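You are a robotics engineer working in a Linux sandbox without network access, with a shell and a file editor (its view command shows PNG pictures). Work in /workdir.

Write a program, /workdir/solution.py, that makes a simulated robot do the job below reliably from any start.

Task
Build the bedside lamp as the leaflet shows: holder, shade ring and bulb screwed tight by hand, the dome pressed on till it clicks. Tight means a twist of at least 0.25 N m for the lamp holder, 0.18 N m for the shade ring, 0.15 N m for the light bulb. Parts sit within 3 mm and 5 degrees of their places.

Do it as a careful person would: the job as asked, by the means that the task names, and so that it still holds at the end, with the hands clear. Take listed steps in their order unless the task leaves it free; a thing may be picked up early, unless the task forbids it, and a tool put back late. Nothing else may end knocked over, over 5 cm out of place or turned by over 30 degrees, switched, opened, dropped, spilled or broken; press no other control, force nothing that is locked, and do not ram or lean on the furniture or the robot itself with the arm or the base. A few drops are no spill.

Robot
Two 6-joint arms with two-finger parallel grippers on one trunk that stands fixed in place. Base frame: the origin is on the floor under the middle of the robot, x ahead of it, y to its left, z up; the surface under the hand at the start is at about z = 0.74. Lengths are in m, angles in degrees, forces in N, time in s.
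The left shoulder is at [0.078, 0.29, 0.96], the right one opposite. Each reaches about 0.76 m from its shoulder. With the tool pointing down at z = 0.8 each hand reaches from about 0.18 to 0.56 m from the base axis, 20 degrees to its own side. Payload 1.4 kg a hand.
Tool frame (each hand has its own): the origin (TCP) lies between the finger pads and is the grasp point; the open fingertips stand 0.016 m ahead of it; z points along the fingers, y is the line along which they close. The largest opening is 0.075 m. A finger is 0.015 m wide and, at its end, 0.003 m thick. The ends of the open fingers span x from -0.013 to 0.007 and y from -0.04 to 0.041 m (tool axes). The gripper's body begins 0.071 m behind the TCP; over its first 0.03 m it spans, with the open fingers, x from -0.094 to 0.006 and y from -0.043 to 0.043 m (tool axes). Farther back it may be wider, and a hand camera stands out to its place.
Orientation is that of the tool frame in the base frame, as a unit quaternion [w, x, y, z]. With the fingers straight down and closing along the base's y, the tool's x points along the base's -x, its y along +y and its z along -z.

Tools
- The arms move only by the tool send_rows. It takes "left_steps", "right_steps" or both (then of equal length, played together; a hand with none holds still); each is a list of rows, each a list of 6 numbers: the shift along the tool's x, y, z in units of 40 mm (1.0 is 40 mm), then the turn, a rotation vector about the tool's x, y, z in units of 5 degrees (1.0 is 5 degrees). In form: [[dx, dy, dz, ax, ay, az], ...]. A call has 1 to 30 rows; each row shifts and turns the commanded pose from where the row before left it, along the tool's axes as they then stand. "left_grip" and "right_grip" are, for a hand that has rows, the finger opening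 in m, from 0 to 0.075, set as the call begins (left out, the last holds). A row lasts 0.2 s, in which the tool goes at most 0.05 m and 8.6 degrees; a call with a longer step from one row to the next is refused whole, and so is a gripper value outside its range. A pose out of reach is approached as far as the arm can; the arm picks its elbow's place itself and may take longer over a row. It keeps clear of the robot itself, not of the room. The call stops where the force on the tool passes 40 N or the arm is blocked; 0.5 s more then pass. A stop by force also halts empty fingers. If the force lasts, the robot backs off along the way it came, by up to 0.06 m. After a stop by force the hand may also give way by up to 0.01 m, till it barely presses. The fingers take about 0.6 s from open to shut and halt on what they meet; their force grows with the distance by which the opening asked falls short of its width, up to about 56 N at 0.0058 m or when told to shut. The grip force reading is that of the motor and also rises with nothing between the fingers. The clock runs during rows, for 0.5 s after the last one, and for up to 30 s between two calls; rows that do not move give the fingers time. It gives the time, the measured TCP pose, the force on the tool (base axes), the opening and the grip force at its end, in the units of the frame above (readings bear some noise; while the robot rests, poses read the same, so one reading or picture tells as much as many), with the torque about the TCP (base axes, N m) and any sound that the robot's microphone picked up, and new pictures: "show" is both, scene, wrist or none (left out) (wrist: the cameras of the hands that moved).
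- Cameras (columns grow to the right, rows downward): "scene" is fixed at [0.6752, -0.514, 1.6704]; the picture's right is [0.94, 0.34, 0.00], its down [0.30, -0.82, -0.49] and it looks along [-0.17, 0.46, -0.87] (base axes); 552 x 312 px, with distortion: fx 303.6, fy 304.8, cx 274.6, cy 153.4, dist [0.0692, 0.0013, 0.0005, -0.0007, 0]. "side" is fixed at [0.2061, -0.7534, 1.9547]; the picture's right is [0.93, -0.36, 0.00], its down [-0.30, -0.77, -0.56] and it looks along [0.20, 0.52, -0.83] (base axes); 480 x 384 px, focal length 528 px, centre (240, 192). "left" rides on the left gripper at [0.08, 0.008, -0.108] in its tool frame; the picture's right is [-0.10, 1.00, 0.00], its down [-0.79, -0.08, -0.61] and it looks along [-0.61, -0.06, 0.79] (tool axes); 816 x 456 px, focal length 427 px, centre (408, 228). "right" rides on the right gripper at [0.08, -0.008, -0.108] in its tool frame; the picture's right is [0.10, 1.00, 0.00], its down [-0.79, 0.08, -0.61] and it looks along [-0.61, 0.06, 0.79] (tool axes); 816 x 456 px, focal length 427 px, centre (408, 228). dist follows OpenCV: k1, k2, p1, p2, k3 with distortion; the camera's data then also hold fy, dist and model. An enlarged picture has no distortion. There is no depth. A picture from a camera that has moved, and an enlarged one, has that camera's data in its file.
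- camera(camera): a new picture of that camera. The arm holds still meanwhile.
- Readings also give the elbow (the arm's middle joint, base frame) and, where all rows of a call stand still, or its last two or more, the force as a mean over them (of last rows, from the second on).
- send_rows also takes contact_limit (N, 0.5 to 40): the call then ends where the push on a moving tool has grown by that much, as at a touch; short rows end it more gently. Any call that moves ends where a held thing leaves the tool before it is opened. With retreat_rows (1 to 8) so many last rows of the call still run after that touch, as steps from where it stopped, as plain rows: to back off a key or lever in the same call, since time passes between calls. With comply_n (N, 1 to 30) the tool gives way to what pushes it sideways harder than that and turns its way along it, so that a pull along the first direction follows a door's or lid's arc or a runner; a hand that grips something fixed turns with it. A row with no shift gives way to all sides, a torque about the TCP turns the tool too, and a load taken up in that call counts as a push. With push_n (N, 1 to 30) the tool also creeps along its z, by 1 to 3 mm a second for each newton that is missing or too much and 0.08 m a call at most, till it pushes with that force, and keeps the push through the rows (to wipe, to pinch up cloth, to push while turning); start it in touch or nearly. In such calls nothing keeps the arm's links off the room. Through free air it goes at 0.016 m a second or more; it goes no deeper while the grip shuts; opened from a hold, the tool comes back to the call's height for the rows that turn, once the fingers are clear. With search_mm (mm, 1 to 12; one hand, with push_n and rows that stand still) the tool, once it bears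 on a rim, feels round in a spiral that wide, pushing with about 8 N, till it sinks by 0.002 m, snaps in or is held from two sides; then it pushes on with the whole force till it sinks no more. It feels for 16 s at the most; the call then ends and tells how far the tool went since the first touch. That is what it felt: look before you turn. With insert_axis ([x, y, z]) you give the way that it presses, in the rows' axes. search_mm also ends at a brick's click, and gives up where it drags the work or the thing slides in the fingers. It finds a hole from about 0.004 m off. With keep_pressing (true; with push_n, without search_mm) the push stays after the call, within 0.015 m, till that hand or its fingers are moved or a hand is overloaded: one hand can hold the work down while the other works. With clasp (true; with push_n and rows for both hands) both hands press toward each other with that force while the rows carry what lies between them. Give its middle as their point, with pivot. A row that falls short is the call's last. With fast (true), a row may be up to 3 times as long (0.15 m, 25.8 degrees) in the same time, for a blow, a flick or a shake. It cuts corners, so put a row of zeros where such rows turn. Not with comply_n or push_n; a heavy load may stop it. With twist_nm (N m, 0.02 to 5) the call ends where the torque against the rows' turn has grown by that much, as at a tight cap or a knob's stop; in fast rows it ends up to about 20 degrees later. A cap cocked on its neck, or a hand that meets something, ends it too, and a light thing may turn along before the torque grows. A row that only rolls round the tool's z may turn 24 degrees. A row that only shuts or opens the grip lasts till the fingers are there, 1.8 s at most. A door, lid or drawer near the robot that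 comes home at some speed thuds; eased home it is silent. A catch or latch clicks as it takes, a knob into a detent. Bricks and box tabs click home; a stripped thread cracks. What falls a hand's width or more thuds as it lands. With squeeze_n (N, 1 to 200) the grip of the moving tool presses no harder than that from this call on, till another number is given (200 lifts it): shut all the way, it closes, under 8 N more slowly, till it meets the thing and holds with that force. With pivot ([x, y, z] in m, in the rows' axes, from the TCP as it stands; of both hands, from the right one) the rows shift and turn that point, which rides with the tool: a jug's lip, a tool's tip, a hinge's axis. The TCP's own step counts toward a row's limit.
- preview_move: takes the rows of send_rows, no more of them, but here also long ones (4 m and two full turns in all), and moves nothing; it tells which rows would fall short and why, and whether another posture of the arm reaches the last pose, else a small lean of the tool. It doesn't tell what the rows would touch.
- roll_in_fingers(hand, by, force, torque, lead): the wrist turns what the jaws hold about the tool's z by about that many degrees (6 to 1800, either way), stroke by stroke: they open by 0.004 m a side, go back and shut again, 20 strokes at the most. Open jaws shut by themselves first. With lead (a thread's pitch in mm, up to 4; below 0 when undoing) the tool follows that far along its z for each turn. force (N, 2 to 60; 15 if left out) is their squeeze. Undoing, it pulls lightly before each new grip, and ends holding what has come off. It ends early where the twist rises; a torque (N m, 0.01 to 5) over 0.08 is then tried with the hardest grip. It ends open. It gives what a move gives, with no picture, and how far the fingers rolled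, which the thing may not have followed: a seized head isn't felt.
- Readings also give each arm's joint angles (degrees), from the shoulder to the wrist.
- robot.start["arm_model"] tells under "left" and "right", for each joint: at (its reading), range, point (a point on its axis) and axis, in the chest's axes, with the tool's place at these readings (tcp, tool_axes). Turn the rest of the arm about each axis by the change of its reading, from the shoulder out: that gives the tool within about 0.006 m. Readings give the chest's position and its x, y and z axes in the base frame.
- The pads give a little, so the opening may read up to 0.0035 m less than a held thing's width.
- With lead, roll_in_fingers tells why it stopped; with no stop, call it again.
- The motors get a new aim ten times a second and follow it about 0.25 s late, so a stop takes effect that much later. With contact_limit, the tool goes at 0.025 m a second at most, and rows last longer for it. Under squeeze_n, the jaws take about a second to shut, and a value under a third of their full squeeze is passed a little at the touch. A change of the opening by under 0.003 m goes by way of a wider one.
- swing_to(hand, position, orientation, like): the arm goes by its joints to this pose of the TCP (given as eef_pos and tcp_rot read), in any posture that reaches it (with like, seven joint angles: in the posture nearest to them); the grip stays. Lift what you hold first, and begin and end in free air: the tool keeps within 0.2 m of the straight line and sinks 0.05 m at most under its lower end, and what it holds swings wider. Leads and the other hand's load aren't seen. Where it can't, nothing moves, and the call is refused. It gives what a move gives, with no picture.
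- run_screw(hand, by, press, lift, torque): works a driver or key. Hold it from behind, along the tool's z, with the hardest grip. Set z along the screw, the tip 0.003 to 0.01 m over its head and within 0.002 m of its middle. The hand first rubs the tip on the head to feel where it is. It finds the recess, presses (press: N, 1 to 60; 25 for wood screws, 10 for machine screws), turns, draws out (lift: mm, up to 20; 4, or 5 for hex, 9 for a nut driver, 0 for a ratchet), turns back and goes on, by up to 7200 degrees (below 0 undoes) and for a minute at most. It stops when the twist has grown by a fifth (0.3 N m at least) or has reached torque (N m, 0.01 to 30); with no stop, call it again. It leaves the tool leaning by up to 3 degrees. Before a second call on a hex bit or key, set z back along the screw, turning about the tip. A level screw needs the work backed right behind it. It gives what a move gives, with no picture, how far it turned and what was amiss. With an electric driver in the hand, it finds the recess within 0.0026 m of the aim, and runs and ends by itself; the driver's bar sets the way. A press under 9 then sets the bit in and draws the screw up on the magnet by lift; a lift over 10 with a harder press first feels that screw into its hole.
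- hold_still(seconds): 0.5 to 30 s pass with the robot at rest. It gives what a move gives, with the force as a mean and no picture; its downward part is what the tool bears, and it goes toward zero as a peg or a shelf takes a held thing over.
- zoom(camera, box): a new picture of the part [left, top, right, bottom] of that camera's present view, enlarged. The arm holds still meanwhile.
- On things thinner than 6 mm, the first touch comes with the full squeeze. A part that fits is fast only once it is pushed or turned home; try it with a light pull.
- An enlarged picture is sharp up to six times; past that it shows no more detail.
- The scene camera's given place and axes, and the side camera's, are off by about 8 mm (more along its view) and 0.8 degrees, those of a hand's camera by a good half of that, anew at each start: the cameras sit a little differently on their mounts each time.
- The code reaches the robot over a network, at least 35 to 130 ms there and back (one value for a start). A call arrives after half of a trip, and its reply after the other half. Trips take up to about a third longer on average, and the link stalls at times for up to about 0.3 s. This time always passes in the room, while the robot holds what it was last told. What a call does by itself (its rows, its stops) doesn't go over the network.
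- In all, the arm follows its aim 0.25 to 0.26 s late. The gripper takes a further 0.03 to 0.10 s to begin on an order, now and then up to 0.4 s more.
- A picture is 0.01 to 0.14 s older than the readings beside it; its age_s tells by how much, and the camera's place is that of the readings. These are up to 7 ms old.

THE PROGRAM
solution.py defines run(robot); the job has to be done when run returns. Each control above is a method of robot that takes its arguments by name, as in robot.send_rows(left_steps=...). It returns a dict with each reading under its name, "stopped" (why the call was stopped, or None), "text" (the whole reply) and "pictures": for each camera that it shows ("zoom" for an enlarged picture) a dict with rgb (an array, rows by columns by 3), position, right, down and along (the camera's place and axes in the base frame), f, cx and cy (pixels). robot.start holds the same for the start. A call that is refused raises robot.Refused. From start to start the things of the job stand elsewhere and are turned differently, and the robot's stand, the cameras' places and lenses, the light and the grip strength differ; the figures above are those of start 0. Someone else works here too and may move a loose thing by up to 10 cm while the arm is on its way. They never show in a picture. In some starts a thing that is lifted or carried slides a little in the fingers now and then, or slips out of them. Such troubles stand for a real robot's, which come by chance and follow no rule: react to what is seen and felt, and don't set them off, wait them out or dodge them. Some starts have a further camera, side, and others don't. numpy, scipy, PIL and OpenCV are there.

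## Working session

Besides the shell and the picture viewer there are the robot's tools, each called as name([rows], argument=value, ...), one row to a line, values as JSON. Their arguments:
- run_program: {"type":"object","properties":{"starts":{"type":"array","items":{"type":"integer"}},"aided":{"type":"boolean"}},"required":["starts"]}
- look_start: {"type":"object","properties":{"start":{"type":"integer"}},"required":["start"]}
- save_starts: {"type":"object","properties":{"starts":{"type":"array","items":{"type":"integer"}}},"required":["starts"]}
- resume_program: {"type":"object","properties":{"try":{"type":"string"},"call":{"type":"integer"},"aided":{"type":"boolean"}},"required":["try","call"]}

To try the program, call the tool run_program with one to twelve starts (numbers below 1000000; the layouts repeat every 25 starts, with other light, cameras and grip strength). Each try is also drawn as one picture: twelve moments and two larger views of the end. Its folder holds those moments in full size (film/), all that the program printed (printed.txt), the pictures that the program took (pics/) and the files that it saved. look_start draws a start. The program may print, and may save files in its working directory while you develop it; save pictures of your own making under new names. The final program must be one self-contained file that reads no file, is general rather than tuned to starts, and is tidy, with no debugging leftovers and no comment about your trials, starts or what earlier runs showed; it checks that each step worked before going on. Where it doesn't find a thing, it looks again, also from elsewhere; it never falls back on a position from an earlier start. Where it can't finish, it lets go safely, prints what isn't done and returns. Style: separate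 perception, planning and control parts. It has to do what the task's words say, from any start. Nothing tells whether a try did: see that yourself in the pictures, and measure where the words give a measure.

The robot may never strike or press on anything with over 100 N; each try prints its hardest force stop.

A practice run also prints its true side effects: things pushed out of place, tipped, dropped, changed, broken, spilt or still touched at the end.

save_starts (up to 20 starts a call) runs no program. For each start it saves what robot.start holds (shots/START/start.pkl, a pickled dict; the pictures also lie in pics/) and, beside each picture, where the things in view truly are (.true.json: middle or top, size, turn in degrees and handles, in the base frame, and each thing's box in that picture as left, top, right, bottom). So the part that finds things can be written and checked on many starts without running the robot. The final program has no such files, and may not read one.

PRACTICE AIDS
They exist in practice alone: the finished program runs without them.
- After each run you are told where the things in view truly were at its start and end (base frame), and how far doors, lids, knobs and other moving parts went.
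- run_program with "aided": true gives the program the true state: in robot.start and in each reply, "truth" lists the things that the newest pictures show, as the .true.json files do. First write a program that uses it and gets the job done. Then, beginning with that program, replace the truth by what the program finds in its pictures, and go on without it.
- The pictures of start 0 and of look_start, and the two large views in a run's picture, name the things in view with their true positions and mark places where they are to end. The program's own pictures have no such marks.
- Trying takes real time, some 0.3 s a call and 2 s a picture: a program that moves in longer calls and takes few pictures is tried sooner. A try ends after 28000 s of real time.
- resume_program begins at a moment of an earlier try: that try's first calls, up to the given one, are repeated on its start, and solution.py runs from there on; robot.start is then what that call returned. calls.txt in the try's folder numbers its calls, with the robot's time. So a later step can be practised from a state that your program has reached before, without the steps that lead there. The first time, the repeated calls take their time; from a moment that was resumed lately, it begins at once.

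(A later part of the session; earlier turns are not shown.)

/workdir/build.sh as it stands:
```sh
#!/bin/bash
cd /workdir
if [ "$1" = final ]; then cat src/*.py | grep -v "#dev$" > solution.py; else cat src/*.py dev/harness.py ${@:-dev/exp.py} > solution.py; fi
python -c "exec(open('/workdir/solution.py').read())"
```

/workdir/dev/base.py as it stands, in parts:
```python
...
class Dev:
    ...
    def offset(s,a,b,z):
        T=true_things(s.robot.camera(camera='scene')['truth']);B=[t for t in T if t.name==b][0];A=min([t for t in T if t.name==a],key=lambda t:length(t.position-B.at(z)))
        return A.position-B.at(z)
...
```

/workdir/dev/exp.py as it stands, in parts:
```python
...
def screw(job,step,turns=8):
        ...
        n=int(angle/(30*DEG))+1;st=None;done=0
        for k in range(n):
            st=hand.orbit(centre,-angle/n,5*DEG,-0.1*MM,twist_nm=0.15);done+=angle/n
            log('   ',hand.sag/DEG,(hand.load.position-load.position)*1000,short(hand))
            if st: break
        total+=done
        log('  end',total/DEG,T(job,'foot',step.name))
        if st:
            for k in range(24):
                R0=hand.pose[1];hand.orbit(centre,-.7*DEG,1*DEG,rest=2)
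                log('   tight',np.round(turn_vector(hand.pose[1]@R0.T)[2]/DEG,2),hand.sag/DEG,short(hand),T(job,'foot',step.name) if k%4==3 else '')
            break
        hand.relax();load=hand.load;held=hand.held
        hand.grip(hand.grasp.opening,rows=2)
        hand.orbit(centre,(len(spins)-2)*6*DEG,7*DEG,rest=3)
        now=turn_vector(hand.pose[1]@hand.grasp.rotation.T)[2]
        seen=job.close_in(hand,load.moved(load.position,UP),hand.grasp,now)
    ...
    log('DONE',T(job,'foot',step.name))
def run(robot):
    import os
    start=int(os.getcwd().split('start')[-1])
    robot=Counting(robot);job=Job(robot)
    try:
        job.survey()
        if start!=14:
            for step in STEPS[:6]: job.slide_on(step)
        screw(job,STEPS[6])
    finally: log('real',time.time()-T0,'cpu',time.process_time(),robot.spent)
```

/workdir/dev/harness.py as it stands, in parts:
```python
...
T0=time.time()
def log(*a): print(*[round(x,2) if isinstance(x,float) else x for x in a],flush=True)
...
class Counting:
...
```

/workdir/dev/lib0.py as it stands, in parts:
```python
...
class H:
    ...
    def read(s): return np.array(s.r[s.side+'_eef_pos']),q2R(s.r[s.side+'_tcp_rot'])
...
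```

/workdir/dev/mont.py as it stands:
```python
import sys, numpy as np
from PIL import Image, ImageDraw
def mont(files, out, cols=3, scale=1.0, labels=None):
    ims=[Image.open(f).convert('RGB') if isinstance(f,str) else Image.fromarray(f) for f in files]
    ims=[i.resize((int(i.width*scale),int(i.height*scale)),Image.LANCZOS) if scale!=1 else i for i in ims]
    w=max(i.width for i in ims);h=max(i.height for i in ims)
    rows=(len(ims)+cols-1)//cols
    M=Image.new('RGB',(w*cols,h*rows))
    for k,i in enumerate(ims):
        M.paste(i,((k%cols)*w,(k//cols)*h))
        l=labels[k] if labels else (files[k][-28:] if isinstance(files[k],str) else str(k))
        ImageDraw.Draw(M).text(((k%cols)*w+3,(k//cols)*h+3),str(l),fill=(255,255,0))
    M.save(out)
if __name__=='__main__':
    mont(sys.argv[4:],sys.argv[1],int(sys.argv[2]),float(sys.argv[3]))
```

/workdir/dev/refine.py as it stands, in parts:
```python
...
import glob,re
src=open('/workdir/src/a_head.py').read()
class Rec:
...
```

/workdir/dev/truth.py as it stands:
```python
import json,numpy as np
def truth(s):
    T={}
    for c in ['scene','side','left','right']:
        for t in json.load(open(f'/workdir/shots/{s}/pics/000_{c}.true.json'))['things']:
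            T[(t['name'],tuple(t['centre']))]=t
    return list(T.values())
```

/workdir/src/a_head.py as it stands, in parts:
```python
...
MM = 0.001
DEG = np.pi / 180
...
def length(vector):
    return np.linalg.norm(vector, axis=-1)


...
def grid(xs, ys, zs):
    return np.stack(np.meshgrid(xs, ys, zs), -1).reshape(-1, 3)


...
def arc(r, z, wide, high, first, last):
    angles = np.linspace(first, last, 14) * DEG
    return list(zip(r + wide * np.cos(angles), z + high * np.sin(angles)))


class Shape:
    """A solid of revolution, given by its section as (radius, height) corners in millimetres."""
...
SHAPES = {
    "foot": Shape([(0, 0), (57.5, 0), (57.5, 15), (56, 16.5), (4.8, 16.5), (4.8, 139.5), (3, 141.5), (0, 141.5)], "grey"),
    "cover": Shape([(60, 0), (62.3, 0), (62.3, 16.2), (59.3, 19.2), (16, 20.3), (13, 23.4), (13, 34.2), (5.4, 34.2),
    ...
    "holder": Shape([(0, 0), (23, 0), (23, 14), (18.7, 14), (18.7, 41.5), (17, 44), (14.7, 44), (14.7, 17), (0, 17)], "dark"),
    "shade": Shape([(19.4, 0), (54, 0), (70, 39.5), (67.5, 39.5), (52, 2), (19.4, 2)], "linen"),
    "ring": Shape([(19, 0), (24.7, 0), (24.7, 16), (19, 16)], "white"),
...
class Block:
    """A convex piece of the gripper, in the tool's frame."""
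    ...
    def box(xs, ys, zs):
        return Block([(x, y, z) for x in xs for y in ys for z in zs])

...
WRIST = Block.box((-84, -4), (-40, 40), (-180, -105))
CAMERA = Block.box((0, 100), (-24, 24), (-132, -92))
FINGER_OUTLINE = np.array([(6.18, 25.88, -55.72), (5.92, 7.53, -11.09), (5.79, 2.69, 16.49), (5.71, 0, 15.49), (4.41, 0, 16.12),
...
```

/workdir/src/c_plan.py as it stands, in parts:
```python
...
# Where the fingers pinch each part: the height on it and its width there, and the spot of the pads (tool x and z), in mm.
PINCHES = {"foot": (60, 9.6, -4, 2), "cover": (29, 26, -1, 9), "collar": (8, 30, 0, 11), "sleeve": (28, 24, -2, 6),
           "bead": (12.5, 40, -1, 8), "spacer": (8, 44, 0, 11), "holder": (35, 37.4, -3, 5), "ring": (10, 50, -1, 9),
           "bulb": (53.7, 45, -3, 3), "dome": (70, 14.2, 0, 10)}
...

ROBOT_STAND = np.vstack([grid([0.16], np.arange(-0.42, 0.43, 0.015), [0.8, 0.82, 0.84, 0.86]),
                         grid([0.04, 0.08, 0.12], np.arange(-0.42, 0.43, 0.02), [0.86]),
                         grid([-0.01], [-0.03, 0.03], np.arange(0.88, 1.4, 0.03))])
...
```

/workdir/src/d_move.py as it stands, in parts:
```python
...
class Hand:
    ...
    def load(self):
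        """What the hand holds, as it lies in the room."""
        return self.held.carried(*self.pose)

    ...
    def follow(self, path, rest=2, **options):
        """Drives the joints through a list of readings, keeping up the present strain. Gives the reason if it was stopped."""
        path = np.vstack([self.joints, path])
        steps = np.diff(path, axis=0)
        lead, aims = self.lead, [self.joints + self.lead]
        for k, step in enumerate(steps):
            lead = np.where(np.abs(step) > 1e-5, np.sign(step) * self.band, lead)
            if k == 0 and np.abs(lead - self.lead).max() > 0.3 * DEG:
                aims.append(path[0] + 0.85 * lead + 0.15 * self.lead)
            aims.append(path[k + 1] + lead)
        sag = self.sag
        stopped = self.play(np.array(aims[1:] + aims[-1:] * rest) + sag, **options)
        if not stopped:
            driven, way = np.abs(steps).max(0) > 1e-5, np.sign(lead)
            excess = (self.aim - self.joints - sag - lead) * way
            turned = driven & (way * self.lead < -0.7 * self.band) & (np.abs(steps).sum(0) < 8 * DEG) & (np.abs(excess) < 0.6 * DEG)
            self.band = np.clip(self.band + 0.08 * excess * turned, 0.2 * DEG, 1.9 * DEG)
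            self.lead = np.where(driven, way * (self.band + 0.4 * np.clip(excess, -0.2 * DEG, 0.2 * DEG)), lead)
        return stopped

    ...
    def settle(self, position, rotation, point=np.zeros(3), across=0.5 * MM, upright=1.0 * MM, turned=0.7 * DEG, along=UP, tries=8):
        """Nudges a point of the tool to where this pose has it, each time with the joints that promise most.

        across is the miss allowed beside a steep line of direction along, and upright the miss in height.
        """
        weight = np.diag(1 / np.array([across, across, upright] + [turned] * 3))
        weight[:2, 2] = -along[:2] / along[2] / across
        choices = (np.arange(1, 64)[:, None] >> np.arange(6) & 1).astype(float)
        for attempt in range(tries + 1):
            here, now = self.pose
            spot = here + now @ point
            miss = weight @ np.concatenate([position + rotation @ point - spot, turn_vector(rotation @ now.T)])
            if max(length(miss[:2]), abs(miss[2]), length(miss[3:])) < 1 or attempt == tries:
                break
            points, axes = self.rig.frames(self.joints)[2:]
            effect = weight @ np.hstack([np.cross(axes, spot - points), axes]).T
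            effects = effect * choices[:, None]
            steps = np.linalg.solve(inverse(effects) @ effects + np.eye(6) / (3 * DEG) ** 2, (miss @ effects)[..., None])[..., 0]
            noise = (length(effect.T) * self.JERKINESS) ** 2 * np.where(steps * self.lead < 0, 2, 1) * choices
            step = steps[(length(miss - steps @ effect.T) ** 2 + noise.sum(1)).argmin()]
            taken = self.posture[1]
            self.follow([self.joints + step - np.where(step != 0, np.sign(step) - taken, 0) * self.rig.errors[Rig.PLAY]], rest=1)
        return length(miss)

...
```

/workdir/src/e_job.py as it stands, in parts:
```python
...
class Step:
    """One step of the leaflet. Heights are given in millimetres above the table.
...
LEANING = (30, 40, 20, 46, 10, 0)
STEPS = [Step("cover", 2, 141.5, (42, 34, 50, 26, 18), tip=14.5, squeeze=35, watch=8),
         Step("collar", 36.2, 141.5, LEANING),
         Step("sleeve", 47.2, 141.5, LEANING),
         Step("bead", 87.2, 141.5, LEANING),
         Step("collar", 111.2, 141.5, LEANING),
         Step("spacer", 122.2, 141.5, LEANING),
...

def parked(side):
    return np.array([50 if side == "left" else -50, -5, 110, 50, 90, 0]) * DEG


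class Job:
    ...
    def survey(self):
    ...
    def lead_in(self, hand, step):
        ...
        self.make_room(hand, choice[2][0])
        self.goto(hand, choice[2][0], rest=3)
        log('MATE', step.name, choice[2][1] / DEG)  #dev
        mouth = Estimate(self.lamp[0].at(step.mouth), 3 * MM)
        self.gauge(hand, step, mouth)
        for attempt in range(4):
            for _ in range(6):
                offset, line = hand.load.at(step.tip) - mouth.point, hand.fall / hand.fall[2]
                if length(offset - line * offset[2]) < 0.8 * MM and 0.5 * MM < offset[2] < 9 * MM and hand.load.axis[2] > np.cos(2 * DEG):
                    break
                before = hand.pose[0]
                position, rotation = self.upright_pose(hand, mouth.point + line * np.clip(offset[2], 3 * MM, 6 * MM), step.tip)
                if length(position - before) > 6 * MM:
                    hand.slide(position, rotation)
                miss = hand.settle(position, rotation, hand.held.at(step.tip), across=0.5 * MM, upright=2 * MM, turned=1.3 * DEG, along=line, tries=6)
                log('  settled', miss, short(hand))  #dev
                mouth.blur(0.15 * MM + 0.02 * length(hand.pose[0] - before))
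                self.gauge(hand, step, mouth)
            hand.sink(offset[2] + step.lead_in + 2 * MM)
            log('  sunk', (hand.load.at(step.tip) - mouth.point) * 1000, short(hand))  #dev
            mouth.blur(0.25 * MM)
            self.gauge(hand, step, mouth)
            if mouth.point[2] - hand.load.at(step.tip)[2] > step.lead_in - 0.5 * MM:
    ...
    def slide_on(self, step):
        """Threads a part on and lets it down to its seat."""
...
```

```bash
cd /workdir; python - <<'E'
s=open('src/a_head.py').read()
old=s[s.index('    "foot": Shape('):s.index('    "shade": Shape(')]
new='''    "foot": Shape([(0, 0), (57.5, 0), (57.5, 15), (56, 16.5), (4.75, 16.5), (4.75, 140.5), (3.3, 142), (0, 142)], "grey"),
    "cover": Shape([(60, 0), (62.3, 0), (62.3, 16), (59.3, 19), (16, 20), (13, 23), (13, 34), (5.3, 34), (5.3, 14.5), (60, 14.5)], "dark"),
    "collar": Shape([(5.4, 0), (13, 0), (15, 2), (15, 9), (13, 11.1), (5.4, 11.1)], "brass"),
    "sleeve": Shape([(5.4, 0), (11.8, 0), (11.8, 39.7), (11.3, 40), (5.4, 40)], "walnut"),
    "bead": Shape([(5.4, 0)] + arc(8, 12, 11.8, 12, -90, 90) + [(5.4, 24)], "green"),
    "spacer": Shape([(5.4, 0), (21, 0), (22, 1), (22, 9), (21, 10.1), (5.4, 10.1)], "dark"),
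    "holder": Shape([(0, 0), (23, 0), (23, 15.1), (18.3, 15.1), (18.5, 41.2), (17, 43.6), (14.8, 43.6), (14.8, 17), (0, 17)], "dark"),
'''
s=s.replace(old,new).replace("CAMERA = Block.box((0, 100)","CAMERA = Block.box((0, 104)")
open('src/a_head.py','w').write(s)
s=open('src/c_plan.py').read()
s=s.replace("grid([0.16], np.arange(-0.42, 0.43, 0.015), [0.8, 0.82, 0.84, 0.86])","grid([0.18], np.arange(-0.42, 0.43, 0.015), [0.8, 0.82, 0.84, 0.865])").replace("grid([0.04, 0.08, 0.12], np.arange(-0.42, 0.43, 0.02), [0.86])","grid([0.04, 0.08, 0.12, 0.15], np.arange(-0.42, 0.43, 0.02), [0.865])").replace('"holder": (35, 37.4,','"holder": (35, 37,').replace('"sleeve": (28, 24,','"sleeve": (28, 23.6,')
open('src/c_plan.py','w').write(s)
s=open('src/e_job.py').read()
old=s[s.index('STEPS = ['):s.index('def parked')]
new='''STEPS = [Step("cover", 2, 142, (42, 34, 50, 26, 18), tip=14.5, squeeze=35, watch=8),
         Step("collar", 36, 142, LEANING),
         Step("sleeve", 47, 142, LEANING),
         Step("bead", 87, 142, LEANING),
         Step("collar", 111, 142, LEANING),
         Step("spacer", 122, 142, LEANING),
         Step("holder", 132, 142, LEANING, lead_in=2.5, twist=0.25),
         Step("shade", 147, 175.6, (20, 35, 5, 50), watch=35, squeeze=45),
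         Step("ring", 149, 175.6, LEANING, lead_in=1.5, watch=32, twist=0.18),
         Step("bulb", 150, 175.6, LEANING, lead_in=8, watch=32, twist=0.15),
         Step("dome", 181.5, 186.5, (40, 30, 50, 20, 60), lead_in=1, squeeze=45)]


'''
s=s.replace(old,new)
s=s.replace("line * offset[2]) < 0.8 * MM and","line * offset[2]) < 1.1 * MM and").replace("across=0.5 * MM, upright=2 * MM, turned=1.3 * DEG, along=line, tries=6)","across=0.8 * MM, upright=2.5 * MM, turned=1.5 * DEG, along=line, tries=6)").replace("np.clip(offset[2], 3 * MM, 6 * MM)","np.clip(offset[2], 4 * MM, 6 * MM)").replace("hand.load.axis[2] > np.cos(2 * DEG)","hand.load.axis[2] > np.cos(2.2 * DEG)")
open('src/e_job.py','w').write(s)
s=open('src/d_move.py').read()
s=s.replace('''        for attempt in range(tries + 1):
''','''        sag = self.sag
        for attempt in range(tries + 1):
''').replace("length(miss[3:])) < 1 or attempt == tries:","length(miss[3:])) < 1 or attempt == tries or np.abs(self.sag - sag).max() > 1.5 * DEG:")
open('src/d_move.py','w').write(s)
s=open('dev/exp.py').read()
s=s[:s.index('def run(')].replace("turns=8","turns=14").replace("range(24):","range(14):")+'''
def run(robot):
    import os
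    start=int(os.getcwd().split('start')[-1])
    robot=Counting(robot);job=Job(robot)
    try:
        job.survey()
        if start in(23,):
            for step in STEPS[:6]: job.slide_on(step)
        screw(job,STEPS[6])
        job.slide_on(STEPS[7])
        screw(job,STEPS[8])
        screw(job,STEPS[9])
    finally: log('real',time.time()-T0,'cpu',time.process_time(),robot.spent)
'''
open('dev/exp.py','w').write(s)
E
./build.sh
```

```text
(no output)
```

run_program(starts=[14,24,5,22], aided=true)

```text
start 14: the program crashed; ended at 159 s after 74 calls; force stops 0; side effects: none; picture: runs/034_start14/film.png
truly, at the start (base frame, m): lamp foot middle [0.457, -0.085, 0.811], turned -91.0 degrees; foot cover middle [0.304, -0.103, 0.757], turned 96.0 degrees; brass collar middle [0.29, 0.302, 0.745], turned 76.0 degrees; wooden sleeve middle [0.462, 0.179, 0.76], turned -82.0 degrees; green bead middle [0.583, -0.153, 0.752], turned 111.0 degrees; brass collar middle [0.511, 0.118, 0.745], turned 139.0 degrees; dark spacer middle [0.568, 0.221, 0.745], turned -59.0 degrees; lamp shade middle [0.565, -0.341, 0.76], turned -139.0 degrees; lamp holder middle [0.318, -0.218, 0.762], turned -82.0 degrees; shade ring middle [0.399, -0.233, 0.748], turned 180.0 degrees; light bulb middle [0.287, -0.3, 0.783], turned -115.0 degrees; opal dome middle [0.37, -0.527, 0.778], turned -6.0 degrees; bulb stand middle [0.287, -0.3, 0.751], turned -115.0 degrees
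truly, at the end (base frame, m): lamp foot middle [0.457, -0.085, 0.811], turned -91.0 degrees; foot cover middle [0.304, -0.103, 0.757], turned 96.0 degrees; brass collar middle [0.29, 0.302, 0.745], turned 76.0 degrees; wooden sleeve middle [0.462, 0.179, 0.76], turned -82.0 degrees; green bead middle [0.583, -0.153, 0.752], turned 111.0 degrees; brass collar middle [0.511, 0.118, 0.745], turned 139.0 degrees; dark spacer middle [0.568, 0.221, 0.745], turned -59.0 degrees; lamp shade middle [0.565, -0.341, 0.76], turned -139.0 degrees; lamp holder middle [0.457, -0.085, 0.9], turned -86.0 degrees; shade ring middle [0.399, -0.233, 0.748], turned 180.0 degrees; light bulb middle [0.287, -0.3, 0.783], turned -115.0 degrees; opal dome middle [0.37, -0.527, 0.778], turned -6.0 degrees; bulb stand middle [0.287, -0.3, 0.751], turned -115.0 degrees; leaflet middle [0.812, -0.148, 0.873], turned -88.0 degrees
0.2] true [-8.  2. 21.]
  settled 1.11 t 127.4 F [0.0, 0.0, 1.2] M [0.04, 0.03, 0.06] gap 0.0359 
  inhand [ 0.  0. -0.] [-0.1 -0.   0. ] sup 0.8 272 gap 35.9
    view own [ 0.2 -1.7  7. ] sup 0.8 272 0.92 26 tilt [-0.2  0.2] => [ 0.4 -1.7  7. ] +- [0.4 0.2 0.4] true [-3. -2. 10.]
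    view obs [-2.  -0.8  7.7] sup 0.71 181 0.55 56 tilt [ 0.3 -0.3] => [-1.7 -0.9  7.6] +- [0.2 0.2 0.1] true [-3. -2.  9.]
  settled 1.25 t 134.8 F [5.3, -6.2, 1.8] M [0.02, 0.01, 0.02] gap 0.0359 
  inhand [-0. -0.  0.] [-0.  0.  0.] sup 0.81 271 gap 35.9
    view own [ 0.9 -1.7  8. ] sup 0.81 271 0.92 24 tilt [-0.8  0.5] => [ 1.  -1.5  8. ] +- [0.2 0.2 0.2] true [-1. -2. 10.]
    view obs [ 0.7 -1.6  6.7] sup 0.72 177 0.75 59 tilt [-0.5 -0.1] => [ 0.9 -1.5  7. ] +- [0.1 0.2 0.1] true [-1. -2. 10.]
  sunk [-0.3  1.  -4.5] t 139.8 F [-1.5, 2.0, 1.0] M [-0.01, -0.03, 0.01] gap 0.0359 
  inhand [ 0. -0. -0.] [-0. -0.  0.] sup 0.81 271 gap 35.9
    view own [ 0.5 -0.3 -3.5] sup 0.81 271 0.86 37 tilt [ 0.1 -0.7] => [-0.3  0.4 -4.3] +- [0.3 0.2 0.3] true [-2. -1. -1.]
    view obs [-1.   0.7 -4.3] sup 0.76 174 0.95 22 tilt [ 0.3 -1.2] => [-0.8  0.6 -4.3] +- [0.2 0.2 0.3] true [-2. -1. -1.]
IN foot [457. -85. 740.] tilt 0 yaw -91.0; holder [455. -86. 881.] tilt 1 yaw -39.0
stroke 70.52 90 z 882.78
    [ 0.1 -0.4  0.2 -0.1  0.3 -1. ] [ 0.  -1.2 -4. ] t 148.7 F [5.6, -4.4, 2.0] M [-0.17, 0.08, 0.12] gap 0.0361 
    [ 0.1 -0.  -0.8  0.9  0.4 -1. ] [ 0.  -2.5 -4.5] t 150.7 F [-4.4, 3.0, -2.1] M [-0.08, 0.15, 0.09] gap 0.0359 
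    [ 0.1 -1.9  0.2 -1.3  0.5 -1. ] [ -9.7   4.3 -20.7] t 152.7 F [4.2, -3.9, 1.1] M [0.11, 0.21, 0.07] gap 0.0359 
  end 70.52 foot [457. -85. 740.] tilt 0 yaw -91.0; holder [457. -85. 878.] tilt 0 yaw -108.0
  near [ 0.2  1.8 -0.8] 0.34 321
real 156.55 cpu 30.89 {'send_rows': array([48. , 84.5]), 'camera': array([22. , 17.2]), 'zoom': array([4., 4.])}
Traceback (most recent call last):
  File "solution.py", line 1567, in run
    screw(job,STEPS[6])
    ~~~~~^^^^^^^^^^^^^^
  File "solution.py", line 1551, in screw
    seen=job.close_in(hand,load.moved(load.position,UP),hand.grasp,now)
  File "solution.py", line 1330, in close_in
    raise Trouble("the %s is not between the fingers" % thing.name)
<run_path>.Trouble: the holder is not between the fingers

start 24: the program crashed; ended at 154 s after 68 calls; force stops 0; side effects: none; picture: runs/034_start24/film.png
truly, at the start (base frame, m): lamp foot middle [0.422, -0.104, 0.811], turned -120.0 degrees; foot cover middle [0.674, 0.262, 0.757], turned 55.0 degrees; brass collar middle [0.617, -0.044, 0.745], turned -141.0 degrees; wooden sleeve middle [0.593, -0.12, 0.76], turned 1.0 degrees; green bead middle [0.428, 0.098, 0.752], turned 151.0 degrees; brass collar middle [0.615, 0.069, 0.745], turned 34.0 degrees; dark spacer middle [0.505, 0.182, 0.745], turned 176.0 degrees; lamp shade middle [0.677, -0.348, 0.76], turned -94.0 degrees; lamp holder middle [0.404, -0.255, 0.762], turned -14.0 degrees; shade ring middle [0.52, -0.269, 0.748], turned -36.0 degrees; light bulb middle [0.441, -0.465, 0.759], turned 49.0 degrees; opal dome middle [0.523, -0.521, 0.778], turned -97.0 degrees; bulb stand middle [0.397, -0.399, 0.751], turned -87.0 degrees
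truly, at the end (base frame, m): lamp foot middle [0.422, -0.104, 0.811], turned -121.0 degrees; foot cover middle [0.674, 0.262, 0.757], turned 55.0 degrees; brass collar middle [0.617, -0.044, 0.745], turned -141.0 degrees; wooden sleeve middle [0.593, -0.12, 0.76], turned 1.0 degrees; green bead middle [0.428, 0.098, 0.752], turned 151.0 degrees; brass collar middle [0.615, 0.069, 0.745], turned 34.0 degrees; dark spacer middle [0.505, 0.182, 0.745], turned 176.0 degrees; lamp shade middle [0.677, -0.348, 0.76], turned -94.0 degrees; lamp holder middle [0.422, -0.104, 0.899], turned -94.0 degrees; shade ring middle [0.52, -0.269, 0.748], turned -36.0 degrees; light bulb middle [0.441, -0.465, 0.759], turned 49.0 degrees; opal dome middle [0.523, -0.521, 0.778], turned -97.0 degrees; bulb stand middle [0.397, -0.399, 0.751], turned -87.0 degrees
.05] gap 0.0357 
  inhand [-0.   0.   0.2] [-0.   0.2  0. ] sup 0.87 276 gap 35.7
    view own [ 1.4 -0.1  5. ] sup 0.87 276 1.0 25 tilt [-0.   0.2] => [1.2 0.2 5. ] +- [0.3 0.4 0.4] true [1. 0. 6.]
    view obs [1.3 0.1 5.3] sup 0.48 177 0.65 62 tilt [0.1 0.7] => [1.3 0.1 5.2] +- [0.2 0.3 0.1] true [1. 0. 6.]
  sunk [-1.3  0.5 -5.2] t 123.6 F [-6.2, -1.6, -0.4] M [0.25, -0.42, -0.08] gap 0.0361 
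  inhand [ 0.1 -0.1  0.1] [ 0.7 -0.4 -0.4] sup 0.86 278 gap 36.1
    view own [-0.1  0.1 -6. ] sup 0.86 278 1.0 35 tilt [ 1.  -0.4] => [-0.8  0.8 -5.5] +- [0.3 0.3 0.3] true [ 0.  1. -4.]
    view obs [ 0.1  0.9 -5.5] sup 0.73 184 0.95 20 tilt [0.6 0.2] => [-0.2  0.4 -5.5] +- [0.2 0.3 0.3] true [ 0.  1. -4.]
IN foot [ 422. -104.  740.] tilt 0 yaw -120.0; holder [ 422. -104.  878.] tilt 0 yaw 99.0
stroke 194.63 204 z 877.96
    [-0.  -0.2 -0.2  0.7 -0.2  0.8] [ 0.9  2.5 -0.1] t 130.5 F [4.3, 1.3, 0.3] M [0.04, -0.16, 0.09] gap 0.0362 
    [ 0.  -0.2 -0.1  0.4 -0.3  1. ] [ 2.8  0.3 -0.2] t 132.7 F [4.4, 0.9, 0.0] M [-0.14, -0.07, 0.04] gap 0.0358 
    [-0.  -0.3  0.   0.4 -0.4  0.6] [ 3.9 -0.5 -0.6] t 134.9 F [4.7, 1.4, -1.2] M [-0.06, 0.01, 0.11] gap 0.0358 
    [-0.1 -0.2 -0.2  1.4 -0.5  0.7] [ 6.2 -0.8  0.2] t 137.1 F [-1.3, -0.8, -0.4] M [-0.11, 0.03, 0.1] gap 0.0358 
    [-0.1 -0.4 -0.1  1.4 -0.4  0.8] [ 5.8 -2.2 -0.8] t 139.3 F [-1.6, -2.1, -2.0] M [-0.18, 0.0, 0.07] gap 0.0358 
    [-0.1 -0.4 -0.2  1.4 -0.3  0.8] [ 4.1 -4.2 -0.8] t 141.4 F [-1.0, -2.3, -0.8] M [-0.17, 0.28, 0.1] gap 0.0358 
    [-0.  -0.4 -0.1  1.1 -0.3  0.8] [ 1.  -6.6 -0.8] t 143.6 F [-1.4, -1.1, -0.7] M [-0.17, 0.26, 0.08] gap 0.0358 
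  end 194.63 foot [ 421. -104.  740.] tilt 1 yaw -121.0; holder [ 421. -105.  877.] tilt 1 yaw -94.0
  near [2.  1.7 2.7] 0.34 344
real 145.62 cpu 27.27 {'send_rows': array([44. , 78.7]), 'camera': array([21. , 17.9]), 'zoom': array([3. , 2.5])}
Traceback (most recent call last):
  File "solution.py", line 1567, in run
    screw(job,STEPS[6])
    ~~~~~^^^^^^^^^^^^^^
  File "solution.py", line 1551, in screw
    seen=job.close_in(hand,load.moved(load.position,UP),hand.grasp,now)
  File "solution.py", line 1330, in close_in
    raise Trouble("the %s is not between the fingers" % thing.name)
<run_path>.Trouble: the holder is not between the fingers

start 5: the program crashed; ended at 164 s after 81 calls; force stops 0; side effects: none; picture: runs/034_start5/film.png
truly, at the start (base frame, m): lamp foot middle [0.459, -0.064, 0.811], turned -32.0 degrees; foot cover middle [0.46, 0.13, 0.757], turned 94.0 degrees; brass collar middle [0.724, 0.156, 0.745], turned -14.0 degrees; wooden sleeve middle [0.641, 0.241, 0.76], turned 117.0 degrees; green bead middle [0.658, -0.093, 0.752], turned 37.0 degrees; brass collar middle [0.596, 0.03, 0.745], turned 162.0 degrees; dark spacer middle [0.469, 0.261, 0.745], turned -170.0 degrees; lamp shade middle [0.649, -0.265, 0.76], turned 83.0 degrees; lamp holder middle [0.377, -0.224, 0.762], turned -83.0 degrees; shade ring middle [0.452, -0.328, 0.748], turned 16.0 degrees; light bulb middle [0.484, -0.204, 0.783], turned -99.0 degrees; opal dome middle [0.466, -0.506, 0.778], turned 38.0 degrees; bulb stand middle [0.484, -0.204, 0.751], turned -99.0 degrees
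truly, at the end (base frame, m): lamp foot middle [0.459, -0.064, 0.811], turned -32.0 degrees; foot cover middle [0.46, 0.13, 0.757], turned 94.0 degrees; brass collar middle [0.724, 0.156, 0.745], turned -14.0 degrees; wooden sleeve middle [0.641, 0.241, 0.76], turned 117.0 degrees; green bead middle [0.658, -0.093, 0.752], turned 37.0 degrees; brass collar middle [0.596, 0.03, 0.745], turned 162.0 degrees; dark spacer middle [0.469, 0.261, 0.745], turned -170.0 degrees; lamp shade middle [0.606, -0.183, 0.76], turned 80.0 degrees; lamp holder middle [0.459, -0.064, 0.9], turned 2.0 degrees; shade ring middle [0.452, -0.328, 0.748], turned 16.0 degrees; light bulb middle [0.484, -0.204, 0.783], turned -99.0 degrees; opal dome middle [0.466, -0.506, 0.778], turned 38.0 degrees; bulb stand middle [0.484, -0.204, 0.751], turned -99.0 degrees; leaflet middle [0.916, -0.106, 0.873], turned -92.0 degrees
4. 740.] tilt 0 yaw -32.0; holder [459. -64. 878.] tilt 0 yaw 6.0
   tight -0.48 [-0.  -0.8  2.  -1.7  0.1  2.3] t 138.9 F [5.5, 1.4, 2.0] M [-0.04, 0.16, 0.05] gap 0.0359  
   tight -0.99 [-0.  -0.6  1.9 -1.3  0.1  1.9] t 140.1 F [5.7, 0.3, 2.7] M [-0.1, 0.25, 0.09] gap 0.0359  
   tight -0.46 [-0.  -0.5  1.7 -0.9  0.2  2. ] t 141.3 F [6.4, 1.0, 1.8] M [-0.06, 0.35, 0.09] gap 0.0359  
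   tight -0.05 [ 0.  -0.7  2.2 -1.4  0.2  2.4] t 142.5 F [5.8, 1.2, 2.6] M [-0.01, 0.17, 0.06] gap 0.0359  foot [459. -64. 740.] tilt 0 yaw -32.0; holder [459. -64. 878.] tilt 0 yaw 4.0
   tight -0.91 [ 0.  -0.6  2.2 -1.1  0.2  2.1] t 143.8 F [5.7, 0.5, 2.5] M [-0.07, 0.15, 0.05] gap 0.0359  
   tight -0.41 [ 0.  -0.5  2.2 -1.   0.2  2.3] t 145.0 F [6.2, 1.0, 2.5] M [-0.06, 0.36, 0.07] gap 0.0359  
   tight -0.42 [ 0.  -0.5  2.2 -0.9  0.2  2.3] t 146.2 F [4.5, 0.7, 1.6] M [-0.01, 0.22, 0.07] gap 0.0359  
   tight -0.14 [ 0.1 -0.6  2.6 -1.3  0.3  2.7] t 147.4 F [6.0, 1.2, 2.2] M [-0.03, 0.22, 0.1] gap 0.0359  foot [459. -64. 740.] tilt 0 yaw -32.0; holder [459. -64. 878.] tilt 0 yaw 2.0
   tight -1.1 [ 0.1 -0.3  2.2 -0.5  0.3  2.2] t 148.7 F [6.6, 1.3, 3.5] M [-0.06, 0.39, 0.06] gap 0.0358  
   tight -0.5 [ 0.1 -0.3  2.3 -0.6  0.3  2.2] t 149.9 F [6.7, 1.1, 3.2] M [-0.01, 0.32, 0.07] gap 0.0358  
DONE foot [459. -64. 740.] tilt 0 yaw -32.0; holder [459. -64. 878.] tilt 0 yaw 2.0
PICK shade right cost 0.0 q [-11.   58.8  54.6  40.2  68.2   7.9] local [ 8.3 -7.9  0. ] sup 0.07 261
real 153.75 cpu 30.46 {'send_rows': array([53. , 82.1]), 'camera': array([25., 20.]), 'zoom': array([3., 2.])}
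Traceback (most recent call last):
  File "solution.py", line 1568, in run
    job.slide_on(STEPS[7])
    ~~~~~~~~~~~~^^^^^^^^^^
  File "solution.py", line 1445, in slide_on
    hand = self.pick_for(step)
  File "solution.py", line 1467, in pick_for
    return self.pick([thing for thing in self.loose if thing.name == step.name], step, stops)
           ~~~~~~~~~^^^^^^^^^^^^^^^^^^^^^^^^^^^^^^^^^^^^^^^^^^^^^^^^^^^^^^^^^^^^^^^^^^^^^^^^^
  File "solution.py", line 1348, in pick
    seen = self.reach_for(hand, thing, grasp, spin)
  File "solution.py", line 1318, in reach_for
    raise Trouble("the %s is not where it was" % thing.name)
<run_path>.Trouble: the shade is not where it was

start 22: the program crashed; ended at 202 s after 109 calls; force stops 0; side effects: none; picture: runs/034_start22/film.png
truly, at the start (base frame, m): lamp foot middle [0.5, -0.08, 0.811], turned -104.0 degrees; foot cover middle [0.406, 0.123, 0.757], turned -67.0 degrees; brass collar middle [0.304, -0.08, 0.745], turned -144.0 degrees; wooden sleeve middle [0.579, 0.141, 0.76], turned 155.0 degrees; green bead middle [0.347, 0.276, 0.752], turned -95.0 degrees; brass collar middle [0.647, 0.003, 0.745], turned -132.0 degrees; dark spacer middle [0.645, -0.153, 0.745], turned 180.0 degrees; lamp shade middle [0.631, -0.294, 0.76], turned -34.0 degrees; lamp holder middle [0.42, -0.198, 0.762], turned 149.0 degrees; shade ring middle [0.325, -0.202, 0.748], turned -87.0 degrees; light bulb middle [0.413, -0.382, 0.778], turned -94.0 degrees; opal dome middle [0.462, -0.531, 0.778], turned -68.0 degrees; bulb stand middle [0.345, -0.32, 0.751], turned -90.0 degrees
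truly, at the end (base frame, m): lamp foot middle [0.5, -0.081, 0.811], turned -105.0 degrees; foot cover middle [0.406, 0.123, 0.757], turned -67.0 degrees; brass collar middle [0.304, -0.08, 0.745], turned -144.0 degrees; wooden sleeve middle [0.579, 0.141, 0.76], turned 155.0 degrees; green bead middle [0.347, 0.276, 0.752], turned -95.0 degrees; brass collar middle [0.647, 0.003, 0.745], turned -132.0 degrees; dark spacer middle [0.645, -0.153, 0.745], turned 180.0 degrees; lamp shade middle [0.631, -0.294, 0.76], turned -34.0 degrees; lamp holder middle [0.5, -0.081, 0.899], turned 85.0 degrees; shade ring middle [0.325, -0.202, 0.748], turned -87.0 degrees; light bulb middle [0.413, -0.382, 0.778], turned -94.0 degrees; opal dome middle [0.462, -0.531, 0.778], turned -68.0 degrees; bulb stand middle [0.345, -0.32, 0.751], turned -90.0 degrees; leaflet middle [0.859, -0.093, 0.873], turned -89.0 degrees
.2  0.8  3.6] t 175.3 F [4.3, -0.6, 0.2] M [0.0, 0.34, 0.03] gap 0.0356  
   tight -0.41 [ 0.1 -1.2  2.5 -2.2  0.8  3.5] t 176.6 F [7.4, 1.5, 1.9] M [-0.05, 0.3, 0.07] gap 0.0356  
   tight -0.64 [ 0.1 -1.1  2.4 -1.9  0.8  3.3] t 177.8 F [8.1, 1.9, 2.6] M [0.01, 0.41, 0.11] gap 0.0356  foot [500. -80. 740.] tilt 0 yaw -105.0; holder [500. -80. 877.] tilt 0 yaw 86.0
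   tight -0.66 [ 0.2 -1.   2.2 -1.6  0.8  3.1] t 179.1 F [7.9, 0.2, 1.9] M [-0.1, 0.45, 0.06] gap 0.0356  
   tight -0.14 [ 0.2 -1.   2.1 -1.5  0.8  3.2] t 180.3 F [8.1, 1.5, 3.3] M [-0.06, 0.45, 0.08] gap 0.0356  
   tight -0.25 [ 0.2 -0.8  1.8 -1.3  0.9  3.3] t 181.6 F [7.3, 2.4, 2.6] M [-0.06, 0.47, 0.06] gap 0.0356  
   tight -0.13 [ 0.2 -0.9  2.  -1.4  1.   3.5] t 182.8 F [8.0, 2.0, 3.3] M [-0.01, 0.49, 0.06] gap 0.0356  foot [500. -81. 740.] tilt 0 yaw -105.0; holder [500. -81. 877.] tilt 0 yaw 85.0
   tight -0.61 [ 0.3 -0.7  1.6 -1.1  0.9  3.3] t 184.2 F [7.6, 0.9, 1.3] M [-0.04, 0.47, 0.07] gap 0.0356  
   tight -0.4 [ 0.3 -0.7  1.6 -1.1  0.9  3.3] t 185.4 F [8.3, 0.6, 2.5] M [0.01, 0.47, 0.06] gap 0.0356  
DONE foot [500. -81. 740.] tilt 0 yaw -105.0; holder [500. -81. 877.] tilt 0 yaw 85.0
PICK shade right cost 0.0 q [-12.8  65.7  42.1  54.   69.6   6.4] local [ 0.4 -0.1 -0.1] sup 0.55 235
  near [0.5 0.1 0.8] 0.14 316
real 176.53 cpu 28.96 {'send_rows': array([ 76. , 106.7]), 'camera': array([30. , 23.8]), 'zoom': array([3., 2.])}
Traceback (most recent call last):
  File "solution.py", line 1568, in run
    job.slide_on(STEPS[7])
    ~~~~~~~~~~~~^^^^^^^^^^
  File "solution.py", line 1445, in slide_on
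    hand = self.pick_for(step)
  File "solution.py", line 1467, in pick_for
    return self.pick([thing for thing in self.loose if thing.name == step.name], step, stops)
           ~~~~~~~~~^^^^^^^^^^^^^^^^^^^^^^^^^^^^^^^^^^^^^^^^^^^^^^^^^^^^^^^^^^^^^^^^^^^^^^^^^
  File "solution.py", line 1348, in pick
    seen = self.reach_for(hand, thing, grasp, spin)
  File "solution.py", line 1321, in reach_for
    return self.close_in(hand, fit.thing, grasp, spin)
           ~~~~~~~~~~~~~^^^^^^^^^^^^^^^^^^^^^^^^^^^^^^
  File "solution.py", line 1330, in close_in
    raise Trouble("the %s is not between the fingers" % thing.name)
<run_path>.Trouble: the shade is not between the fingers
```

```bash
cd /workdir; python - <<'E'
import sys;sys.path.insert(0,'dev')
from truth import truth
for s in range(40):
    for t in truth(s):
        if t['tilt']>3: print(s,t['name'],t['centre'],t['tilt'],t['size'],t['yaw'])
E
grep -v inhand runs/034_start22/printed.txt | cut -c1-170 | head -40; rm -f view/a.png; python dev/mont.py view/a.png 2 .9 $(ls runs/034_start14/*near.jpg | tail -1) $(ls runs/034_start24/*near.jpg | tail -1) $(ls runs/034_start22/*shade*.jpg)
```

```text
24 light bulb [0.441, -0.465, 0.759] 79 [0.045, 0.045, 0.076] 49.0
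left fingers 0.92 [-0.  -0.1 -0.2 -1.  -0.1 -1.9] [ 0.3  1.6  2.2 -0.5 -2.5  9.9]
right fingers 0.94 [ 0.   0.2 -0.2 -2.9 -0.5  0.7] [-7.3 -3.   3.1  4.6  4.9 -4.4]
PICK holder right cost 0.0 q [ 16.5  15.7 127.4   9.8  92.8   3.2] local [ 1.1  0.1 -0.2] sup 0.86 323
  near [ 0.2 -0.5  0.2] 0.84 325
  at [-0.2  0.5  0.6] t 95.7 F [-2.5, -0.6, 0.6] M [0.04, 0.07, 0.0] gap 0.0588 
  up [-5.7 -2.3 34.1] strain [ 0.3 -0.1 -0.3 -0.3 -0.1  0.2] t 101.7 F [-0.3, 0.5, -3.1] M [0.03, -0.06, -0.01] gap 0.0348 
MATE holder [ 21.2  45.   56.6  66.3  62.9 -61.5]
    view own [-5.7  0.9 18.4] sup 0.78 297 0.82 44 tilt [0.6 0.4] => [-5.7  1.  18.4] +- [0.2 1.7 1.4] true [-5. -1. 15.]
    view obs [-5.5 -0.6 17.6] sup 0.74 187 0.72 57 tilt [0.7 1.5] => [-5.7 -0.3 18. ] +- [0.2 0.1 0.1] true [-5. -1. 15.]
  settled 0.57 t 116.7 F [4.4, 3.0, 0.1] M [-0.08, 0.04, -0.02] gap 0.0348 
    view own [ 1.5 -0.3  5.6] sup 0.72 297 0.95 22 tilt [-0.   0.1] => [1.3 0.  5.5] +- [0.2 0.4 0.4] true [1. 0. 4.]
    view obs [ 1.4 -0.   5.8] sup 0.78 196 0.8 65 tilt [0.2 1.2] => [ 1.3 -0.   5.8] +- [0.2 0.1 0.1] true [1. 0. 4.]
  sunk [-0.  -0.3 -2.3] t 123.4 F [-1.6, -1.2, 3.5] M [-0.02, -0.06, 0.0] gap 0.0348 
    view own [ 0.2  0.1 -2.3] sup 0.82 299 0.92 25 tilt [ 0.5 -0.9] => [ 0.2  0.3 -2.3] +- [0.2 0.3 0.3] true [ 0.  0. -4.]
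    view obs [ 0.3  0.  -2.3] sup 0.76 195 0.86 22 tilt [0.8 0.2] => [ 0.2  0.1 -2.3] +- [0.2 0.1 0.3] true [ 0.  0. -4.]
IN foot [500. -80. 740.] tilt 0 yaw -104.0; holder [500. -80. 878.] tilt 0 yaw -140.0
stroke 126.03 144 z 879.2
    [ 0.   0.5  0.3 -0.3  0.1  0.4] [-0.2 -0.3 -0.5] t 130.4 F [3.8, 0.9, 3.5] M [-0.04, 0.01, 0.08] gap 0.0348 
    [ 0.1  0.4  0.4 -0.3  0.2  0.5] [ 0.8 -1.  -0.9] t 132.6 F [4.2, 1.4, 2.7] M [0.02, -0.03, 0.13] gap 0.0348 
    [ 0.1  0.5  0.2  0.3 -0.1  0.6] [ 2.6 -1.5 -0.7] t 134.8 F [-3.4, -3.3, 1.5] M [-0.05, 0.09, 0.06] gap 0.0348 
    [ 0.1  0.4  0.2  0.3 -0.1  0.8] [ 2.7 -2.8 -0.4] t 137.2 F [-3.0, -2.2, 1.0] M [-0.05, 0.2, 0.1] gap 0.0348 
    [ 0.1  0.6 -0.2  0.8 -0.4  0.9] [ 2.8 -4.1 -0.3] t 139.4 F [-3.4, -3.8, 0.5] M [-0.14, 0.26, 0.09] gap 0.0348 
  end 126.03 foot [500. -80. 740.] tilt 0 yaw -104.0; holder [500. -80. 877.] tilt 0 yaw 95.0
  near [-1.2  4.6  0.7] 0.62 331
  at [3.3 0.1 1.6] t 156.0 F [3.5, 1.9, 1.2] M [-0.06, 0.0, 0.03] gap 0.0591 
  regrip foot [500. -80. 740.] tilt 0 yaw -104.0; holder [500. -80. 877.] tilt 0 yaw 95.0
stroke 132.11 144 z 879.0
    [0. 0. 0. 0. 0. 0.] [ 0.5 -0.2 -0.2] t 167.5 F [-4.4, -1.1, -0.8] M [0.06, 0.33, -0.08] gap 0.036 stopped in row 5 (right hand): the torque grew by the amount asked; 
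  end 152.45 foot [500. -80. 740.] tilt 0 yaw -104.0; holder [500. -80. 877.] tilt 0 yaw 87.0
   tight 2.31 [-0.  -0.4  1.  -1.6  0.6  2.8] t 169.1 F [1.2, 0.3, -0.3] M [0.06, 0.33, 0.0] gap 0.0358  
   tight -0.06 [-0.  -0.6  1.3 -1.8  0.6  3.1] t 170.3 F [3.5, 0.8, 0.0] M [0.06, 0.39, 0.04] gap 0.0358  
   tight -0.08 [ 0.  -0.7  1.7 -2.1  0.7  3.3] t 171.5 F [7.0, 1.5, 1.5] M [0.0, 0.42, 0.06] gap 0.0356  
   tight -0.77 [ 0.  -0.7  1.5 -1.6  0.6  3. ] t 172.7 F [6.9, 1.2, 1.9] M [0.04, 0.49, 0.08] gap 0.0356  foot [500. -80. 740.] tilt 0 yaw -104.0; holder [500. -80. 877.]
   tight -0.03 [ 0.  -1.   2.  -1.9  0.7  3.3] t 174.1 F [5.0, 0.1, 0.0] M [0.01, 0.33, 0.09] gap 0.0356  
   tight 0.03 [ 0.1 -1.1  2.5 -2.2  0.8  3.6] t 175.3 F [4.3, -0.6, 0.2] M [0.0, 0.34, 0.03] gap 0.0356  
   tight -0.41 [ 0.1 -1.2  2.5 -2.2  0.8  3.5] t 176.6 F [7.4, 1.5, 1.9] M [-0.05, 0.3, 0.07] gap 0.0356  
   tight -0.64 [ 0.1 -1.1  2.4 -1.9  0.8  3.3] t 177.8 F [8.1, 1.9, 2.6] M [0.01, 0.41, 0.11] gap 0.0356  foot [500. -80. 740.] tilt 0 yaw -105.0; holder [500. -80. 877.]
   tight -0.66 [ 0.2 -1.   2.2 -1.6  0.8  3.1] t 179.1 F [7.9, 0.2, 1.9] M [-0.1, 0.45, 0.06] gap 0.0356  
   tight -0.14 [ 0.2 -1.   2.1 -1.5  0.8  3.2] t 180.3 F [8.1, 1.5, 3.3] M [-0.06, 0.45, 0.08] gap 0.0356  
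   tight -0.25 [ 0.2 -0.8  1.8 -1.3  0.9  3.3] t 181.6 F [7.3, 2.4, 2.6] M [-0.06, 0.47, 0.06] gap 0.0356  
```

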